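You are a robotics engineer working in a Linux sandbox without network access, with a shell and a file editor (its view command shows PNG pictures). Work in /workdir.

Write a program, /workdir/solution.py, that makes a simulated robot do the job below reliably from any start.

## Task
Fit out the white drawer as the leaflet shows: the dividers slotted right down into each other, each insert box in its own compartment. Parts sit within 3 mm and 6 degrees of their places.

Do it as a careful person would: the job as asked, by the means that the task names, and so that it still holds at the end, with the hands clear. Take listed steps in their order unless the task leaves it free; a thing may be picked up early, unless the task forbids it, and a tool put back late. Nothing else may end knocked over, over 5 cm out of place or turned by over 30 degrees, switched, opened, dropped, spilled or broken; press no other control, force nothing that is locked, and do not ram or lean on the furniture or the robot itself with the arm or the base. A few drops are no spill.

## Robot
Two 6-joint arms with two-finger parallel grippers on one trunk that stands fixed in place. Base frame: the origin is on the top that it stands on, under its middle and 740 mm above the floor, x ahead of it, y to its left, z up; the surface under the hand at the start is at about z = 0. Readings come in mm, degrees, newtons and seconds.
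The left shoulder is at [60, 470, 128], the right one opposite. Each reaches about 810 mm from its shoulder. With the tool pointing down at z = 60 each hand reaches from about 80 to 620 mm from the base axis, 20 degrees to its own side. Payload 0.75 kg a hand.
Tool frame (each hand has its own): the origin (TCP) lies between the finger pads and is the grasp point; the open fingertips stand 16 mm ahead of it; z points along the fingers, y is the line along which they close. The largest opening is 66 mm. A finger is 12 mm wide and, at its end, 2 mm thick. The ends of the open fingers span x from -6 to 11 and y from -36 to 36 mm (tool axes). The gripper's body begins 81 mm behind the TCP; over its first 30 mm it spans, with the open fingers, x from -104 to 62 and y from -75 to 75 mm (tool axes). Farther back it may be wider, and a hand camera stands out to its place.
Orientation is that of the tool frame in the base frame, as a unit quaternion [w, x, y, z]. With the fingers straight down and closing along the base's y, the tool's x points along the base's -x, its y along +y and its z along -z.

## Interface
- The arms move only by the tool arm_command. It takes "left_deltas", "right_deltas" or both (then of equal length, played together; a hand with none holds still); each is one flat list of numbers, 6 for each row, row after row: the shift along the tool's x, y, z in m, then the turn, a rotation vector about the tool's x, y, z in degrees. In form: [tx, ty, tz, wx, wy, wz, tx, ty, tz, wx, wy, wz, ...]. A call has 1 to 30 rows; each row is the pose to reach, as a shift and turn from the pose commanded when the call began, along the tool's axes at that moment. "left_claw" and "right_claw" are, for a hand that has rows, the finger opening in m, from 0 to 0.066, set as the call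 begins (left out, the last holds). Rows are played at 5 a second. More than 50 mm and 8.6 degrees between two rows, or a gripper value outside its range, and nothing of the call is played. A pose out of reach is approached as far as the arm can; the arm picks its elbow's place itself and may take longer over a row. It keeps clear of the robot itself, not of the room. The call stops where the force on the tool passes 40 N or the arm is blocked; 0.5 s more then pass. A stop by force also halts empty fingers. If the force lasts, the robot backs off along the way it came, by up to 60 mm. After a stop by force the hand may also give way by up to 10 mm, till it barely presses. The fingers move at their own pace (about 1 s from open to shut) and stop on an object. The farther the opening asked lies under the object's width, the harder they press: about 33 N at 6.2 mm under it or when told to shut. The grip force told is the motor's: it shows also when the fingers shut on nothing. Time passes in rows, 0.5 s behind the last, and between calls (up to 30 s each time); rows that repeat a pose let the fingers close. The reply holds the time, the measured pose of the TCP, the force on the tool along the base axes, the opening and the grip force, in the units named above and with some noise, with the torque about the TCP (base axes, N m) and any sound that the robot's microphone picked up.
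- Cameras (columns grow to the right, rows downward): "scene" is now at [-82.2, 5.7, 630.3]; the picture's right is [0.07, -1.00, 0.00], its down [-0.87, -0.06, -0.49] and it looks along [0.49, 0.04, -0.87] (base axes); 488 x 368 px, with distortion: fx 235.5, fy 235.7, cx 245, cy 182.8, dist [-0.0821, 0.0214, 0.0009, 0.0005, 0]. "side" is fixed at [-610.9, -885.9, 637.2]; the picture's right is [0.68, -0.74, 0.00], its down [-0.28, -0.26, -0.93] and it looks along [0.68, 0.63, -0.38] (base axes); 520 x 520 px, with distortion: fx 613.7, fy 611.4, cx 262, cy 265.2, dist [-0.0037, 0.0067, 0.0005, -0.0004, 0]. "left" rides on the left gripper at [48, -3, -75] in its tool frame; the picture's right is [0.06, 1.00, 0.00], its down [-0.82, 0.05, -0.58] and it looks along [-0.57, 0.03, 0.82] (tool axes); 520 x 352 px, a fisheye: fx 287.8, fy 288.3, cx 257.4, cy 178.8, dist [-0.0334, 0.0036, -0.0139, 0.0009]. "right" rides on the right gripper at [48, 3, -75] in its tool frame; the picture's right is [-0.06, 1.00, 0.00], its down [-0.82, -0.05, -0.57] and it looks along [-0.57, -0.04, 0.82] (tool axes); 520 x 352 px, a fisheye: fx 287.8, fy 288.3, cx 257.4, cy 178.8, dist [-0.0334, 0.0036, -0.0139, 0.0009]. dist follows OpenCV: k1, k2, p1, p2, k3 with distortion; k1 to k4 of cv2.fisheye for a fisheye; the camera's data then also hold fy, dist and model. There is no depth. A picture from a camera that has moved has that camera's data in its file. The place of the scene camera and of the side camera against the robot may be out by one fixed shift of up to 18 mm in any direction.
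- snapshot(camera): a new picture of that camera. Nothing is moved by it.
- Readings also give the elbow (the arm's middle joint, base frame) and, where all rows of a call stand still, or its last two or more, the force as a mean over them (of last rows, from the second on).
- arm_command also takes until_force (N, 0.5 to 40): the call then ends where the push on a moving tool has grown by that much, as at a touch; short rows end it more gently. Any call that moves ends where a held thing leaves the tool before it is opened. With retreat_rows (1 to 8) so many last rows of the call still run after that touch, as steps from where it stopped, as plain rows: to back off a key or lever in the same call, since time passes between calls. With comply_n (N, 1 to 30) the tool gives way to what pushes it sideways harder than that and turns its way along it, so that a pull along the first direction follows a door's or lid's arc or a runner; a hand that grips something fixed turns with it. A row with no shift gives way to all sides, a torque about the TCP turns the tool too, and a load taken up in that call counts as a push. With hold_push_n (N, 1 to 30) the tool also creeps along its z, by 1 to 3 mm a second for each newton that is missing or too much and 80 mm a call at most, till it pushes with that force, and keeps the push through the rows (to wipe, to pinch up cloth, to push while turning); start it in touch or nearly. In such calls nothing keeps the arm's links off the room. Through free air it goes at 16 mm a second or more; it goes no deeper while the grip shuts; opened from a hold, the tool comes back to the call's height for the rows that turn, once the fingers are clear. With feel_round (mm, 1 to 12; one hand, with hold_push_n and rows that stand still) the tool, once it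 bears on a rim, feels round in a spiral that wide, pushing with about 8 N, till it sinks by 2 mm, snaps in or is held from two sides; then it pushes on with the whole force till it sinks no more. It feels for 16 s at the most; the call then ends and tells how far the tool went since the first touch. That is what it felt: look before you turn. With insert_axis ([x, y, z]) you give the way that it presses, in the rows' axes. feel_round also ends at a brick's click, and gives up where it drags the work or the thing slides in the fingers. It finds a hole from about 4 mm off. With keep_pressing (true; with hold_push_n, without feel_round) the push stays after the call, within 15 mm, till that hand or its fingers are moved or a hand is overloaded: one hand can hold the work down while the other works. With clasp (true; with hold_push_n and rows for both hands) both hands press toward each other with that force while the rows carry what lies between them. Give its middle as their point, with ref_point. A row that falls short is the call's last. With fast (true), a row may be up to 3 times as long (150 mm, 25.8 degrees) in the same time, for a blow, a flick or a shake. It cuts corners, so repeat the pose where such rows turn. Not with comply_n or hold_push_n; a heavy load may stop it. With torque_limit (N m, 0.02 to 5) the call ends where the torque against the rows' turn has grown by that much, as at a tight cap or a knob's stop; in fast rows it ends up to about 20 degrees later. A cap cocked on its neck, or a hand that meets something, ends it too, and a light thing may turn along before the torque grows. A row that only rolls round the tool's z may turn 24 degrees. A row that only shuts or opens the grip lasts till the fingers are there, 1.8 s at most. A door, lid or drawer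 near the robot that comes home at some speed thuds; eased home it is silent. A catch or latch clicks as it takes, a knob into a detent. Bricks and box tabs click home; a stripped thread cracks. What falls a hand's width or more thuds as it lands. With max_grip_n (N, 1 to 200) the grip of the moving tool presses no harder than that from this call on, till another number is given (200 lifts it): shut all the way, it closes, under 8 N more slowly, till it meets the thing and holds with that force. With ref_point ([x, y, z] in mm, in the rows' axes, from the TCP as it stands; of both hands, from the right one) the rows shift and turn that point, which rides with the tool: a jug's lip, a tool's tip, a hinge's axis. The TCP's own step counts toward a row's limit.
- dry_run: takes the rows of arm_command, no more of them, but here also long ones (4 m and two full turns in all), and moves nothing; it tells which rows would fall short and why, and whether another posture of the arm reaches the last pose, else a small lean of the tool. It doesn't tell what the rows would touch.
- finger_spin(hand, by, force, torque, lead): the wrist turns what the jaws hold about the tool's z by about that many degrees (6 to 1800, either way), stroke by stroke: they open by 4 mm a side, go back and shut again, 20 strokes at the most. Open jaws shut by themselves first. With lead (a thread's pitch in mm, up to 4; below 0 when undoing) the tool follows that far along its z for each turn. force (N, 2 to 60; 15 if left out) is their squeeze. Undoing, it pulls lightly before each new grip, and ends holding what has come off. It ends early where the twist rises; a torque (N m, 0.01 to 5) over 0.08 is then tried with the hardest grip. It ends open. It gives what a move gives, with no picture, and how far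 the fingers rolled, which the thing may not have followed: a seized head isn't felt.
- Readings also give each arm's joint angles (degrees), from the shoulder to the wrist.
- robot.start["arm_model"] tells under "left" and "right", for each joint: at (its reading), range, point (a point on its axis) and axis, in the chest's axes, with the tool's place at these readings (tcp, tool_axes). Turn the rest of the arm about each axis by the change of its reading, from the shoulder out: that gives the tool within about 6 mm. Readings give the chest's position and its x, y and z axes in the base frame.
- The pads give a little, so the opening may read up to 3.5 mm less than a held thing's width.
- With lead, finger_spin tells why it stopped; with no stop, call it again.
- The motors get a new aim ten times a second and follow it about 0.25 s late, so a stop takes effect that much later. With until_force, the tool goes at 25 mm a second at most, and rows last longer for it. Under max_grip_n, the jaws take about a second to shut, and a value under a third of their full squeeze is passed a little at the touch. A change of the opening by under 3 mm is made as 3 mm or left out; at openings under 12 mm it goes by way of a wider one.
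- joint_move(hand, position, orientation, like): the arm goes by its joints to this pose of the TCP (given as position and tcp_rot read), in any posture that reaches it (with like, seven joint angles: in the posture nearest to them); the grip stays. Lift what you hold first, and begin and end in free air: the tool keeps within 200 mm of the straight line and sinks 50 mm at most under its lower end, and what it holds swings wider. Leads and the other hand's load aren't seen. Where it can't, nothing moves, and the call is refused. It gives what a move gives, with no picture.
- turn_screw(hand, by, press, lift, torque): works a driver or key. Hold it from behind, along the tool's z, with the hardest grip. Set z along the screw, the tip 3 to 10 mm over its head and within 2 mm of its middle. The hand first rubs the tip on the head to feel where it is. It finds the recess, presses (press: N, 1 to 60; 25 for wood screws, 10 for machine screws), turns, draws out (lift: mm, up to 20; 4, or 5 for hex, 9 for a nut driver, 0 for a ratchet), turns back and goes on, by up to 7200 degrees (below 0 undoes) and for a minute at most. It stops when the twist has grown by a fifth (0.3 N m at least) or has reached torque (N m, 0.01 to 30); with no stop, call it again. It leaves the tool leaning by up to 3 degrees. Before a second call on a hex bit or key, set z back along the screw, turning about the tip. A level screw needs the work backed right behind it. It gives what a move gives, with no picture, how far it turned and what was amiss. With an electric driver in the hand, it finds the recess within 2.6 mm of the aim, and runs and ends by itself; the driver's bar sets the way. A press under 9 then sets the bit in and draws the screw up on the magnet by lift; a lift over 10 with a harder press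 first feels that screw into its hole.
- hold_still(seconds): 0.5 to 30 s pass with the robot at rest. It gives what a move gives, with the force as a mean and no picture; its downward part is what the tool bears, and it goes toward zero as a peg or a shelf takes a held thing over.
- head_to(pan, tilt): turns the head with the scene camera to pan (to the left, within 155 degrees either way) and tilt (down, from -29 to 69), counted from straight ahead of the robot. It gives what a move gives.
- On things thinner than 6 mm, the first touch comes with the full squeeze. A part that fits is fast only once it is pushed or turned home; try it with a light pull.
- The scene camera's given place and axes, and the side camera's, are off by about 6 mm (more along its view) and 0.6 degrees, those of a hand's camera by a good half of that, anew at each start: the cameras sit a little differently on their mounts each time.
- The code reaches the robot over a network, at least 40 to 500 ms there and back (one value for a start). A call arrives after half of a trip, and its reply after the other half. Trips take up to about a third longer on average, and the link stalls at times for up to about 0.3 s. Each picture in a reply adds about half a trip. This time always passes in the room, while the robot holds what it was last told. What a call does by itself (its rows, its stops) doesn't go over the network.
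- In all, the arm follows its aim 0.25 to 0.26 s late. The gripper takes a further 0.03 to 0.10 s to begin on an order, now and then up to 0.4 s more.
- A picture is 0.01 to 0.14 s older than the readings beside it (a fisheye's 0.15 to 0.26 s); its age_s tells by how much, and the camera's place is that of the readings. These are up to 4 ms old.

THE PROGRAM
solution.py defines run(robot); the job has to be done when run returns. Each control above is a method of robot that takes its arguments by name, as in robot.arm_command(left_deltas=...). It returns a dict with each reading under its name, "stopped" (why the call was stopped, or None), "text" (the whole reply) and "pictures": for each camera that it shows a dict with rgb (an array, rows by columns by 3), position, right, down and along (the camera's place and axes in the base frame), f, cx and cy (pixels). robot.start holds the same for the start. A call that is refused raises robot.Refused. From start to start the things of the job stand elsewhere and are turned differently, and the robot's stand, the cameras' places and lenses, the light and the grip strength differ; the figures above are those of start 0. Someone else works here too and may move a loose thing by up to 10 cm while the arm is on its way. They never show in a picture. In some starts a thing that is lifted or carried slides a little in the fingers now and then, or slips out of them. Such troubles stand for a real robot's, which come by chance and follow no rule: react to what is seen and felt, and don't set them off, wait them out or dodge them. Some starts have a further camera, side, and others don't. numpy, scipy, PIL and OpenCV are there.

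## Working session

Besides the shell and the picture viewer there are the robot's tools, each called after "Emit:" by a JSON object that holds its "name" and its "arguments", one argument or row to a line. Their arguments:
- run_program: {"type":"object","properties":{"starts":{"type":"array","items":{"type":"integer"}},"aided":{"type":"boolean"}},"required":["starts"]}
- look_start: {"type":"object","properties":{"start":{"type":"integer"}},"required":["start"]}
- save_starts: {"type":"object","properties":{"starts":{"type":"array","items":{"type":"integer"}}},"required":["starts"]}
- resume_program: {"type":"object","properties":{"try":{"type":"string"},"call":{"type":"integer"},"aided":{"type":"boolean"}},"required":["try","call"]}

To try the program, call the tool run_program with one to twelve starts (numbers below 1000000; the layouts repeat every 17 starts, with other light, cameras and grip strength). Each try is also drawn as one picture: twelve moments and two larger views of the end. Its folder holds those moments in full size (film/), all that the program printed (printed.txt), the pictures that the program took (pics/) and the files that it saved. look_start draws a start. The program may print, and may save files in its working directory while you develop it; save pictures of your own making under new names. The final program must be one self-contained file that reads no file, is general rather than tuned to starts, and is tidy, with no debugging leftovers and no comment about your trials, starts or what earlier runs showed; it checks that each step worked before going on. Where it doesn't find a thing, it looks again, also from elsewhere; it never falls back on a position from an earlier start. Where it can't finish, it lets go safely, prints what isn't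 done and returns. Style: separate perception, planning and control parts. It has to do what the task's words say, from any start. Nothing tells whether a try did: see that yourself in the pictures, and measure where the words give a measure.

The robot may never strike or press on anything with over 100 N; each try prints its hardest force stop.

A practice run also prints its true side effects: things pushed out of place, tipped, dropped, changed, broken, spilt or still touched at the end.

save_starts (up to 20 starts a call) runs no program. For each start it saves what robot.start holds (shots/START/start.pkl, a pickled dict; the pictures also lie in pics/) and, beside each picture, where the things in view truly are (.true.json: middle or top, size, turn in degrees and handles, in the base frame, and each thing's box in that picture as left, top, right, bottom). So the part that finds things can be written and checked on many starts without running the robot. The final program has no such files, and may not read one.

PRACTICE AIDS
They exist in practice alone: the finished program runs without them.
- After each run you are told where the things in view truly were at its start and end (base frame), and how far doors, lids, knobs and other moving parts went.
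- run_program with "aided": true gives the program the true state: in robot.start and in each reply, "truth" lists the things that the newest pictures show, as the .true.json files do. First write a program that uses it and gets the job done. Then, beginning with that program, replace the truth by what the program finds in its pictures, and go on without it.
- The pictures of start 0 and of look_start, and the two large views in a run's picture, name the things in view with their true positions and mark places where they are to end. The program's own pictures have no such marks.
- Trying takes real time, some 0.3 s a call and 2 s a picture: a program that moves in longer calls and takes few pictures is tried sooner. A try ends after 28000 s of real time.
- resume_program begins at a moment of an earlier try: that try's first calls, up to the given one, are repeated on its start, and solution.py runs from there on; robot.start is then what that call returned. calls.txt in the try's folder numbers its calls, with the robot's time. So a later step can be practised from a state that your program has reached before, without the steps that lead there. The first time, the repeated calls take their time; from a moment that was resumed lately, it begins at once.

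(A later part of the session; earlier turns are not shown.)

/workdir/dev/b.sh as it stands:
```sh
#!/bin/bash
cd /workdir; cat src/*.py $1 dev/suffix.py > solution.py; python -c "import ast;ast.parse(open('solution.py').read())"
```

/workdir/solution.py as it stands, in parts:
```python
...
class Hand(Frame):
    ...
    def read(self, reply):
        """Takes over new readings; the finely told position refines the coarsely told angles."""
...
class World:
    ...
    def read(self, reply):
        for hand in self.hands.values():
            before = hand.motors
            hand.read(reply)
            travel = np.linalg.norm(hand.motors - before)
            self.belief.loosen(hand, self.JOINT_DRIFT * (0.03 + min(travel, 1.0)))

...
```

```bash
cd /workdir; cat src/j_job.py
```

```text
# ======================================================================
# Control: the robot as a whole
# ======================================================================

class Worker:
    """Both arms and the cameras."""

    SECTORS = [(330, 0), (250, 280), (250, -280), (450, 300), (450, -300)]

    def __init__(self, robot):
        self.robot, self.world = robot, World(robot.start)
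        self.arms = {name: Arm(robot, self.world, name) for name in HANDS}

    def other(self, arm):
        return self.arms[HANDS[1 - HANDS.index(arm.name)]]

    def picture(self, camera):
        return Picture(self.robot.snapshot(camera=camera)["pictures"][camera])

    def view(self, camera):
        return self.world.view(camera, self.picture(camera))

    def look(self, cameras, focus):
        world, views = self.world, [self.view(camera) for camera in cameras]
        seen = world.track(views, focus) or "scene" not in cameras and world.track(views + [self.view("scene")], focus)
        if world.realign(views[0], focus):
            raise Trouble(f"the {focus.title} lies otherwise than it seemed")
        if not seen:
            world.miss(focus)
            raise Trouble(f"the {focus.title} is not seen where it should be")
        return views

    def park(self, arm):
        if np.abs(arm.hand.joints - parking(arm.hand)).max() > 0.15:
            arm.travel(parking(arm.hand))

    def park_both(self):
        for arm in sorted(self.arms.values(), key=lambda arm: route(self.world, arm.hand, parking(arm.hand)) is None):
            self.park(arm)

    def go(self, arm, tools, claw=None):
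        """Takes an arm to the first of some tool poses, and the other arm out of the way of them all."""
        postures = [arm.reach(tool) for tool in tools]
        busy = np.vstack([group for joints in postures for group in arm_balls(arm.hand.chain, joints, WIDEST)])
        crowded = distance_between(busy, np.vstack(self.world.balls(self.other(arm).hand))) < 50
        if crowded or route(self.world, arm.hand, postures[0]) is None:
            self.park(self.other(arm))
        arm.travel(postures[0], claw)
        return busy

    def calibrate(self, arm):
        """Finds how a hand's camera sits, from its fingers at several openings and before two backgrounds."""
        def shot(opening):
            arm.grip(opening)
            return self.picture(arm.name), arm.hand.opening

        shots = [shot(50), shot(12)]
        self.park(arm)
        shots += [shot(28), shot(WIDEST)]
        if not self.world.mount_camera(arm.hand, shots):
            raise Trouble(f"the {arm.name} camera does not show its fingers")

    def look_over(self, place, along=X):
        """The view of a place on the table from the nearer hand's camera, or None; the hand gets its bearings from it."""
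        world, arm = self.world, self.arms["left" if place[1] > 0 else "right"]
        self.park(self.other(arm))
        lookout = plan_lookout(world, arm.hand, (*place[:2], 30), along, np.vstack(world.balls(self.other(arm).hand)))
        if lookout is None:
            return None
        arm.travel(lookout, claw=None if world.riders(arm.hand) else WIDEST)
        view = self.view(arm.name)
        landmarks = [thing for thing in world.things if thing.parent is None]
        landmarks.sort(key=lambda thing: np.linalg.norm(thing.middle[:2] - place[:2]) + 150 * (thing.kind in PARTS))
        any(world.track([view], landmark) for landmark in landmarks[:3])
        return view

    def close_views(self, places):
        """Views of the given places, each from two sides, and then of the whole table."""
        for place, along in [*itertools.product(filter(in_reach, places), (X, Y)), *itertools.product(self.SECTORS, [X])]:
            view = self.look_over(place, along)
            if view:
                yield view

    def inspect(self, views):
        gone = self.world.inspect(views)
        if gone:
            raise Trouble(f"a {gone[0].title} is not in its place")

    def inspect_drawer(self):
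        """Looks into the drawer with each hand."""
        for side in (-1, 1):
            view = self.look_over((self.world.drawer.middle[0], side * 120))
            if view:
                self.inspect([view])

    def seek(self, thing, overview):
        """Looks for a thing from close by. One that can't have fallen counts as unmoved unless it is seen elsewhere."""
        world, is_part = self.world, thing.kind in PARTS
        places = ([world.guess(overview, thing)] if is_part else []) + [thing.middle] * (thing in world.met)
        found = any(world.search([view, overview], thing, fallen=is_part) for view in self.close_views(places))
        if not found and not is_part and thing in world.met:
            world.admit(thing)

    def survey(self):
        """Finds all things and the plan: in the overview where it can, else from close by."""
        world = self.world
        self.park_both()
        overview = self.view("scene")
        world.take_stock(overview)
        for thing in world.wanted():
            if thing.kind not in PARTS or thing not in world.met:
                world.search([overview], thing)
        for thing in world.wanted():
            self.seek(thing, overview)
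        if world.leaflet in world.things and not world.read_leaflet(overview):
            any(map(world.read_leaflet, self.close_views([apply(world.leaflet.world, PLAN_CENTRE - 60 * Y)])))
        if world.drawer in world.missing or world.plan is None:
            raise Trouble("the drawer or the leaflet's plan is not found")

    def recover(self):
        """After a trouble: finds out what the hands still hold, and draws them out of tight places."""
        world = self.world
        for arm in sorted(self.arms.values(), key=lambda arm: len(world.riders(arm.hand))):
            hand = arm.hand
            world.belief.loosen(hand, world.JOINT_DRIFT)
            for part in world.riders(hand):
                if not Handling(self, hand, part, inverse(part.local)).pinch():
                    world.lose(part)
            if not world.riders(hand):
                arm.let_go(LET_GO_ROOM)
            for _ in range(3):
                if clearance(world, hand, hand.joints) < 20:
                    arm.glide((above if world.riders(hand) else backed)(hand.world, 30), pace=7, free=False)

    def put_down(self):
        """Sets whatever the hands hold down on the table."""
        for hand in self.world.hands.values():
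            for part in self.world.riders(hand):
                Handling(self, hand, part, inverse(part.local)).put_down()


# ======================================================================
# Control: handling and fitting one part
# ======================================================================

class Handling:
    """One hand with one part."""

    def __init__(self, worker, hand, part, grip):
        self.worker, self.world, self.arm = worker, worker.world, worker.arms[hand.name]
        self.hand, self.part, self.grip = hand, part, grip
        self.eyes = [hand.name]

    def watch(self, touched=False):
        """Sees how the part lies in the fingers."""
        self.world.shake(self.part, *((0.5, 3.0) if touched else (0.2, 0.4)))
        if touched:
            self.world.shake(self.world.drawer, 0.7, 0.3)
            self.world.belief.loosen(self.hand, self.world.JOINT_DRIFT * 0.3)
        self.worker.look(self.eyes, self.part)
        note('  at' if hasattr(self, 'seat') else '  held', *([np.array(self.heights()), offset(pose(), self.spot) * _D6] if hasattr(self, 'seat') else []), 'F', self.hand.force, 'grip', offset(self.grip @ FINGERTIPS, inverse(self.part.local) @ FINGERTIPS) * _D6)

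    def pinch(self):
        """Shuts the fingers and tells whether the part is between them."""
        self.arm.grip(0, max_grip_n=BOX_SQUEEZE if self.part.kind in BOXES else 200)
        note('  width', self.hand.opening)
        return abs(self.hand.opening + 1.5 - thickness(self.part, self.grip)) < 3

    def take(self):
        """Takes the part from where it stands, or from the other hand, into free air."""
        arm, hand, part, grip, source = self.arm, self.hand, self.part, self.grip, self.part.parent
        if source is hand:
            return self.watch()
        opening, tools = opening_for(part, grip, TAKE_ROOM), [backed(part.world @ grip, away) for away in (85, 0)]
        if isinstance(source, Hand):
            arm.travel(arm.reach(tools[0]), opening)
        else:
            self.worker.go(arm, tools, opening)
        self.worker.look(self.eyes, part)
        self.world.failed_grips.append(tools[1])        # until it has worked
        for away in (34, 0):
            for _ in range(3):
                arm.glide(backed(part.world @ grip, away), pace=5 + away / 5, free=away > 0 or not part.fallen)
                self.worker.look(self.eyes, part)
                miss = offset(backed(part.world @ grip, away) @ FINGERTIPS, hand.world @ FINGERTIPS)
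                note('  approach', away, miss * _D6)
                if np.all(np.abs(miss) < spread(np.add((2.5, 1.3, 2), away / 15), 2)):
                    break
        if not self.pinch():
            raise Trouble(f"the fingers missed the {part.title}")
        self.world.failed_grips.pop()
        part.attach(hand)
        tips = grip @ FINGERTIPS
        tips = nudge(tips, offset(tips, inverse(part.local) @ FINGERTIPS) * IN_GRIP)
        part.local = FINGERTIPS @ inverse(tips)
        self.world.belief.reset(part, spread((1, 0.3, 1), (1.5, 2, 0.5)), tips)
        if isinstance(source, Hand):
            giver = self.worker.other(arm)
            giver.let_go(TAKE_ROOM)
            giver.glide(backed(source.world, 80), pace=8, free=False)
        else:
            arm.glide(above(hand.world, 30), pace=6, free=False)
            arm.glide(above(hand.world, 65))
        return self.watch()

    def withdraw(self):
        self.arm.glide(backed(self.hand.world, 35), pace=7, free=False)
        self.arm.glide(backed(self.hand.world, 40))

    def put_down(self):
        tool = plan_rest(self.world, self.hand, self.part)
        note('=== REST', self.part.kind, self.hand.name)
        if tool is None:
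            raise Trouble(f"there is no room to put the {self.part.title} down")
        self.worker.go(self.arm, [above(tool, 90), tool])
        self.arm.glide(tool, pace=6, free=False)
        self.arm.let_go(WIDEST)
        self.world.lose(self.part)
        self.withdraw()


class Fitting(Handling):
    """Brings one part to its seat in the drawer."""

    def __init__(self, worker, hand, part, grip, seat):
        super().__init__(worker, hand, part, grip)
        self.seat = seat

    def run(self):
        note('=== FIT', self.part.kind, self.hand.name, 'grip', (self.grip @ FINGERTIPS)[:3, 3], 180 - tilt_of(self.grip), 'seat', self.seat[:2, 3], yaw_of(self.seat))
        self.take()
        self.bring()
        for _ in range(4):
            self.enter()
            if self.sink():
                return self.release()
            self.move(above(pose(), 62), pace=6)
            self.watch(touched=True)
        raise Trouble(f"the {self.part.title} does not go in")

    def tool(self, spot):
        """The tool pose that puts the held part at a spot, which is given from its seat."""
        return self.world.drawer.world @ self.seat @ spot @ inverse(self.part.local)

    @property
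    def spot(self):
        return inverse(self.world.drawer.world @ self.seat) @ self.part.world

    def heights(self):
        """The lowest and the highest corner of the part's foot over its seat."""
        corners = self.part.shape.corners
        z = apply(self.spot, corners[corners[:, 2] == 0])[:, 2]
        return z.min(), z.max()

    def move(self, spot, pace):
        self.arm.glide(self.tool(spot), pace, free=False)

    def bring(self):
        """Holds the part over its seat, with the other hand's camera looking on."""
        helper, drawer = self.worker.other(self.arm), self.world.drawer
        spots = [above(pose(), 80), pose(), *self.entry()[::4]]
        busy = self.worker.go(self.arm, [self.tool(spot) for spot in spots])
        self.watch()
        self.worker.look(self.eyes, drawer)
        lookout = plan_lookout(self.world, helper.hand, apply(drawer.world @ self.seat, 50 * Z), drawer.world[:3, 0], busy)
        note('  lookout', lookout)
        if lookout is not None:
            helper.travel(lookout, claw=WIDEST)
            self.worker.look([helper.name], drawer)
        self.eyes = [self.hand.name, "scene" if lookout is None else helper.name]
        self.watch(touched=True)
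        self.part.fallen = False

    def line_up(self, spot, leeway):
        def miss():
            return np.linalg.norm(offset(spot, self.spot) / leeway)

        for patience in (1.6, 1.9, 2.2):
            for _ in range(3):
                if np.any(np.greater(gap(spot, self.spot), (4, 2))):
                    self.arm.glide(self.tool(spot), pace=5)
                else:
                    self.arm.inch(self.part.world, self.tool(spot) @ self.part.local, leeway)
                note('   inch', offset(spot, self.spot) * _D6, miss())
                if miss() < 1.3:
                    break
            self.watch()
            if miss() < patience:
                break
        note('  lined up', offset(spot, self.spot) * _D6, miss())

    def enter(self):
        first, *rest = self.entry()
        self.line_up(first, self.leeway())
        self.arm.trace([self.tool(spot) for spot in rest], free=False)
        self.watch(touched=True)

    def release(self):
        """Lets go, draws back and sees where the part has come to rest."""
        part = self.part
        self.arm.let_go(LET_GO_ROOM)
        part.attach(self.world.drawer)
        part.local = self.seat @ on_table(*np.clip([*self.spot[:2, 3], yaw_of(self.spot)], -0.5, 0.5))
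        self.world.belief.reset(part, spread(0.7, 0.7))
        self.withdraw()
        self.worker.inspect(self.worker.look(self.eyes, part))
        note('  RELEASED', np.array(self.heights()), offset(pose(), self.spot) * _D6)


class BoxFitting(Fitting):
    def entry(self):
        return [above(pose(), height) for height in np.linspace(60, 40, 7)]

    def leeway(self):
        return spread((1.1, 1.1, 3), (2, 2, 1.5))

    def sink(self):
        for _ in range(6):
            before, lowest = self.heights()[1], let_go_height(self.world, self.tool(pose()))
            self.move(above(pose(), before - 6 if before > 43 else max(before - 22, lowest)), pace=4)
            self.watch(touched=True)
            if not lowest + 3 < self.heights()[1] < before - 1:
                break
        if self.heights()[1] > lowest + 8:
            return False
        middle = pose(Z * BOX_HEIGHT / 2)
        for _ in range(3):
            if np.linalg.norm((self.spot @ middle)[:2, 3]) > 1.1:
                goal = self.tool(above(pose(), lowest)) @ self.part.local
                self.arm.inch(self.part.world @ middle, goal @ middle, spread((0.7, 0.7, 1.5), 2), free=False)
                self.watch()
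        return True


class DividerFitting(Fitting):
    def entry(self):
        """Leaning, the board sets its low edge on the slots' rims, slides till that catches, and stands up."""
        side = np.sign(apply(inverse(self.world.drawer.world @ self.seat), self.hand.chain.shoulder)[1])
        if self.part.kind == "long":
            keys = [(0, 0, 56, 12, 0), (0, 0, 45, 12, 6), (0, 5, 43, 12, 6), (0, 3.5, 40, 0, 8)]
        else:
            keys = [(-2, 0, 58, 12, 0), (-2, 0, 48, 12, 5), (1.5, 0, 46, 12, 4), (0, 0, 41, 12, 4), (0, 5.5, 39, 12, 6),
                    (0, 3.5, 37, 0, 8)]
        front = -np.sign(self.seat[1, 0])
        path = [keys[0]] + [key for a, b in zip(keys, keys[1:]) for key in np.linspace(a, b, b[-1] + 1)[1:]]
        return [pose((front * x, side * y, z)) @ turn(X, -side * lean) @ pose(-side * Y * BOARD / 2) for x, y, z, lean, _ in path]

    def leeway(self):
        return spread((0.7, 0.9, 2), (2, 1.2, 0.3 if self.part.kind == "long" else 0.8))

    def sink(self):
        """Lowers the board past each height at which it may catch: rims, the other boards' edges, the floor."""
        gates = (49, 0) if self.part.kind == "long" else (53, 49, 45, 22.5, 0)
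        stalls, lead = 0, np.zeros(2)
        for _ in range(14):
            (low, high), level = self.heights(), self.spot[2, 3]
            if max(level, high - 1) < 1.5 + 0.7 * min(stalls, 2):
                return True
            if stalls > 3 or high > 44 and high - low > 9:
                break
            gate = max(gate for gate in gates if gate < high + 1)
            if stalls:
                lead = np.clip(lead * (stalls > 1) - self.spot[:2, 3], -3.5, 3.5)
                note('  wiggle', stalls)
                self.sway(high + 1.5, level - 5 - stalls / 2, 1.2 + 0.4 * stalls, lead)
            else:
                self.move(above(pose(), max(level - 22, min(gate, level) - 5)), pace=3)
            self.watch(touched=True)
            stalls = stalls + 1 if self.heights()[1] > high - 1.5 or abs(self.heights()[1] - gate) < 1 else 0
        return False

    def sway(self, top, bottom, size, lead):
        """Goes down from side to side. The soft arm strays as it presses, so it is led the other way."""
        spots = []
        for t in np.linspace(0, 1, 27)[1:]:
            x, y, yaw = size * np.sin(np.pi * t * np.array([6, 8, 3])) * (1, 0.8, 0.3) + np.append(lead * t, 0)
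            spots.append(on_table(x, y, yaw, top + (bottom - top) * t))
        self.arm.trace([self.tool(spot) for spot in spots], free=False)


# ======================================================================
# The job
# ======================================================================

def fit_next(worker, kind, parts, seats):
    """Fits one of the parts of a step; one that is in a hand, or in the way, goes first."""
    world = worker.world
    held = [part for part in world.things if part not in world.standing()]
    if not set(held) <= set(parts):
        worker.put_down()
        raise Trouble("an earlier step has come undone")
    if len(parts) < len(seats):
        raise Trouble(f"a {title_of(kind)} is not found")
    parts = held or [part for part in parts if obstructs(world, part)] or parts
    transfer = plan_transfer(world, parts, seats)
    if transfer is None:
        handover = plan_handover(world, parts, seats)
        if handover is None:
            world.miss(parts[0])
            worker.put_down()
            raise Trouble(f"there is no way to take a {title_of(kind)} to its place")
        (giver, hold, meeting), transfer = handover
        note('=== HANDOVER', kind, giver.name, (hold @ FINGERTIPS)[:3, 3], hold[:3, 2])
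        giving = Handling(worker, giver, transfer[1], hold)
        giving.take()
        worker.go(giving.arm, [meeting @ inverse(giving.part.local)])
        giving.watch()
    (BoxFitting if kind in BOXES else DividerFitting)(worker, *transfer).run()


def work(worker):
    """Goes through the leaflet's steps, from wherever the job stands."""
    world = worker.world
    for arm in worker.arms.values():
        if arm.name not in world.cameras:
            worker.calibrate(arm)
    worker.survey()
    worker.inspect_drawer()
    for _ in range(len(world.of_kind(*PARTS)) + 2):
        if work_left(world):
            fit_next(worker, *work_left(world)[0])
    worker.inspect_drawer()
    worker.survey()
    if work_left(world):
        raise Trouble("not every part sits right down")


def attempt(*steps):
    """Runs steps in turn and tells whether they all worked."""
    try:
        for step in steps:
            step()
    except Trouble as trouble:
        note('TROUBLE', trouble)
        print("Trouble:", trouble)
        return False
    return True


def run(robot):
    worker = Worker(robot)
    world = worker.world
    if attempt(lambda: work(worker)) or any(attempt(worker.recover, lambda: work(worker)) for _ in range(10)):
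        print("The drawer is fitted out.")
        return
    any(attempt(worker.recover, worker.put_down, worker.park_both) for _ in range(3))
    if world.drawer in world.missing or world.plan is None:
        print("Not done: the drawer or the leaflet's plan was not found.")
    else:
        print("Not done:", ", ".join(f"{len(seats)} x {title_of(kind)}" for kind, _, seats in work_left(world)))
```

```bash
cd /workdir; cat /tmp/bash_jobs.1000/2d8e806956a8/stdout | cut -c1-220 | tail -60; cat /tmp/bash_jobs.1000/2d8e806956a8/stderr | tail; cat dev/x_drop.py; cat dev/suffix.py
```

```text
101 dr 0.85/0.99 le 0.42/0.00 lo 0.94/0.99 sh 0.88/0.99 re 0.83/0.96 bl 0.78/0.96 re 0.82/0.96 bl 0.63/0.77 missing ['leaflet'] bad []
122 dr 0.77/0.98 le 0.44/0.00 lo 0.89/0.99 sh 0.86/0.98 re 0.84/0.97 bl 0.74/0.90 re 0.80/0.97 bl 0.76/0.91 missing ['leaflet'] bad []
127 dr 0.84/0.99 le 0.58/0.00 lo 0.88/0.95 sh 0.88/0.99 re 0.81/0.97 bl 0.83/0.96 re 0.30/0.65 bl 0.80/0.93 missing ['red'] bad []
140 dr 0.83/0.99 le 0.45/0.00 lo 0.88/0.97 sh 0.90/0.99 re 0.82/0.97 bl 0.81/0.97 re 0.79/0.96 bl 0.81/0.97 missing ['leaflet'] bad []
143 dr 0.65/0.98 le 0.55/0.00 lo 0.80/0.99 sh 0.78/0.98 re 0.73/0.94 bl 0.80/0.96 re 0.71/0.96 bl 0.39/0.52 missing ['blue'] bad []
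144 dr 0.81/0.99 le 0.51/0.00 lo 0.88/0.97 sh 0.87/0.99 re 0.81/0.97 bl 0.83/0.96 re 0.32/0.78 bl 0.80/0.95 missing ['red'] bad []
155 dr 0.82/0.99 le 0.45/0.00 lo 0.89/0.98 sh 0.85/0.99 re 0.81/0.96 bl 0.83/0.96 re 0.77/0.92 bl 0.80/0.96 missing ['leaflet'] bad []
60
The drawer is fitted out.
3 t 503 calls 150 real 6 lookouts +++++++++
The drawer is fitted out.
6 t 527 calls 157 real 6 lookouts +++++++++
9
runs/011_start14/log.txt [193 322s] width 44.40 [195 326s] STOP/SOUND stopped in row 7 (righ
runs/011_start3/log.txt [14 37s] width 4.70 [15 39s] STOP/SOUND stopped in row 7 (left h
runs/012_start10/log.txt [54 108s] width 5.20 [55 110s] STOP/SOUND stopped in row 8 (left
runs/012_start11/log.txt [373 687s] width 44.40 [374 689s] STOP/SOUND stopped in row 8 (righ
runs/017_start117/log.txt [30 74s] width 5.10 [31 76s] STOP/SOUND stopped in row 8 (left h
runs/018_start116/log.txt [139 293s] width 4.90 [141 297s] STOP/SOUND stopped in row 4 (righ [351 729s] width 44.50 [356 744s] STOP/SOUND stopped in row 12 (lef
runs/018_start36/log.txt [287 467s] width 44.50 [289 471s] STOP/SOUND stopped in row 7 (left
runs/019_start123/log.txt [72 146s] width 4.80 [74 150s] STOP/SOUND stopped in row 9 (left


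_take=Handling.take; _X={'n':0,'done':[]}
def _tk(self):
    src=self.part.parent; _take(self)
    rng=_X.setdefault('rng',np.random.default_rng(int(abs(self.worker.robot.start['left_position'][0])*10)+_SEED))
    if isinstance(src,Hand) or self.part in _X['done']: return
    _X['done'].append(self.part)
    if _X['n']>=_MAXN: raise RuntimeError('enough')
    if rng.random()>_P[self.part.kind]: return
    _X['n']+=1; f=rng.choice(_F)*rng.uniform(.7,1.1)
    if f:
        self.worker.park(self.worker.other(self.arm))
        self.arm.glide(pose((self.world.drawer.middle-self.part.middle)*(f,f,0))@self.hand.world)
    note('! DROP',f); self.arm.grip(self.hand.opening+6); raise Trouble('test drop')
Handling.take=_tk
_SEED=0; _MAXN=3; _P=dict(long=.5,short=.5,red=.8,blue=1); _F=[0,.03,.08,.5,1]


# ---------------------------------------------------------------- dev logging
import pickle as _pk, time as _tm, traceback as _tb, os as _os
np.set_printoptions(suppress=True,precision=1,linewidth=220)
_D6=np.array([1,1,1,57.3,57.3,57.3]); _LOG=[]; _REC=[]; _N={'call':0,'t':0,'truth':None,'look':0}
def note(*a):
    _LOG.append('[%d %.0fs] '%(_N['call'],_N['t'])+' '.join(('%.2f'%x if isinstance(x,(float,np.floating)) else str(x)) for x in a))
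def _draw(view,fit,sc=1.2):
    im=np.clip(view.picture.rgb[...,::-1],0,255).astype(np.uint8)
    im=cv2.resize(im,None,fx=sc,fy=sc,interpolation=cv2.INTER_CUBIC)
    cs,_=cv2.findContours(view.hidden,cv2.RETR_LIST,cv2.CHAIN_APPROX_SIMPLE)
    cv2.drawContours(im,[((c+.5)*sc).astype(np.int32) for c in cs],-1,(255,128,0),1)
    o=0
    for p in fit.probes:
        if p.view is view:
            for u,m,c in zip(view.project(p.points) if 0 else p.pixels,fit.matched[o:],p.contrast): cv2.circle(im,tuple((((u+.5)*sc-.5)*16).astype(int)),11,((0,200,0) if m else (0,0,255)) if c else ((200,200,0) if m else (200,0,200)),-1,cv2.LINE_AA,4)
        o+=len(p.pixels)
    return im
def _state(w):
    fr=list(w.hands.values())+list(w.cameras.values())+w.things
    ix=lambda f:None if f is None else fr.index(f)
    return dict(frames=[dict(local=f.local.copy(),parent=ix(f.parent),kind=f.kind,**({k:getattr(f,k) for k in('motors','error','opening','name')} if isinstance(f,Hand) else {})) for f in fr],cams=list(w.cameras),bf=[ix(f) if f in fr else None for f in w.belief.frames],cov=w.belief.covariance.copy()),fr
_track=World.track; _FITS=[]
def note_fit(fit,focus,blur): _FITS.append((fit,fit.support(focus),fit.support(),blur))
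def _tr(self,views,focus,*a,**k):
    st,fr=_state(self); e0={h:x.world.copy() for h,x in self.hands.items()}; l0=focus.local.copy(); _FITS.clear()
    ok=_track(self,views,focus,*a,**k)
    f=max(_FITS,key=lambda r:r[1]+r[2])[0]
    names=[[n for n,c in self.cameras.items() if c is v.camera][0] for v in views]
    _REC.append(dict(state=st,after=_state(self)[0]['frames'],focus=fr.index(focus),pics=[(n,getattr(v.picture,'number',0)) for n,v in zip(names,views)],truth=_N['truth']))
    note('LOOK' if ok and len(_FITS)==1 else 'HARDLY' if ok else 'NOTSEEN',len(_REC)-1,focus.kind,*['sup %.2f all %.2f blur %.1f;'%r[1:] for r in _FITS],*[n[0]+str(offset(e0[n],self.hands[n].world)*_D6) for n in names if n in HANDS],'f',offset(l0,focus.local)*_D6)
    for n,v in zip(names,views): cv2.imwrite('o%03d_%s.jpg'%(len(_REC)-1,n),_draw(v,f),[1,85])
    return ok
World.track=_tr
_srch=World.search
def _sr(self,views,thing,fallen=False):
    st,fr=_state(self); ok=_srch(self,views,thing,fallen)
    if fallen:
        names=[[n for n,c in self.cameras.items() if c is v.camera][0] for v in views]
        _REC.append(dict(state=st,after=st['frames'],focus=None,search=thing.kind,masks=[np.packbits(v.hidden>0) for v in views],pics=[(n,getattr(v.picture,'number',0)) for n,v in zip(names,views)],truth=_N['truth'],found=thing.world if ok else None))
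        note('SEARCH',len(_REC)-1,ok)
    return ok
World.search=_sr
_pinit=Picture.__init__
def _pi(self,d): _pinit(self,d); self.number=d.get('number',0)
Picture.__init__=_pi
class _Spy:
    def __init__(s,r): s.r=r; s.start=r.start; s.Refused=r.Refused; s.calls=[]
    def __getattr__(s,n):
        def f(**k):
            if _tm.time()-_N.setdefault('t0',_tm.time())>_N.get('limit',1800): raise RuntimeError('dev time limit')
            r=getattr(s.r,n)(**k); _N['call']+=1; _N['t']=r.get('time_s',_N['t'])
            for p in r.get('pictures',{}).values(): p['number']=_N['call']
            if r.get('truth'): _N['truth']=r['truth']
            s.calls.append((n,k,{a:({c:{x:y for x,y in p.items() if x!='rgb'} for c,p in b.items()} if a=='pictures' else b) for a,b in r.items()}))
            if r.get('stopped') or 'sound' in r: note('STOP/SOUND',r.get('stopped'),r.get('sound'))
            return r
        return f
_run=run
def run(robot):
    spy=_Spy(robot); t0=_tm.time()
    try: _run(spy)
    except Exception:
        note(_tb.format_exc()); print(_tb.format_exc()[-600:])
    note('END real',_tm.time()-t0)
    open('log.txt','w').write('\n'.join(_LOG)+'\n')
    _pk.dump(dict(rec=_REC,calls=spy.calls,start={k:v for k,v in robot.start.items() if k!='pictures'}),open('rec.pkl','wb'))
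```

```bash
cd /workdir; sed -i '$ s/.*/_SEED=5; _MAXN=2; _P=dict(long=.6,short=.5,red=.8,blue=1); _F=[0,.03,.08,.15,.3,.6,1]/' dev/x_drop.py; dev/b.sh dev/x_drop.py; python -c "import ast;ast.parse(open('solution.py').read())"; cat dev/sum.py
```

```text
import sys,re,glob
for d in sys.argv[1:]:
    print('##',d); cur=''
    for l in open(d+'/log.txt'):
        m=re.match(r'\[(\d+) (\d+)s\] *(.*)',l)
        if not m: continue
        c,t,x=m.groups(); nums=lambda x:[float(v) for v in re.findall(r'-?\d+\.?\d*',x)]
        if x.startswith('=== '):
            if cur: print(cur)
            w=x.split(); n=nums(x); cur='[%s %ss] %s %s'%(c,t,w[2],w[3][0].upper())+(' s%d l%d:'%(max(abs(n[0]),abs(n[1])),n[3]) if w[1]=='FIT' else ' '+w[1])
        elif x.startswith('approach'): cur+='a'
        elif x.startswith('inch'): cur+='.'
        elif x.startswith('lined'): cur+='|'
        elif x.startswith('at '):
            n=nums(x)
            if n[0]<51.5: cur+=' %d'%round(n[0]) + ('/%d'%round(n[1]) if n[1]-n[0]>1.5 else '')
        elif x.startswith('wiggle'): cur+=' w'
        elif x.startswith('RELEASED'): cur+=' => '+' '.join('%.1f'%v for v in nums(x)[2:])
        elif x.startswith(('HARDLY','NOTSEEN')): cur+=' <%s%s %s>'%(x[0],x.split()[1],' '.join(a[1:]+'/'+b[1:] for a,b in re.findall(r'sup (\S+) all (\S+)',x)))
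        elif x.startswith(('STOP','TROUBLE','!')): cur+=' {'+c+' '+x[:150]+'}'
        elif x.startswith('END'): cur+=' END %ss real %s'%(t,x.split()[-1])
    print(cur)
```

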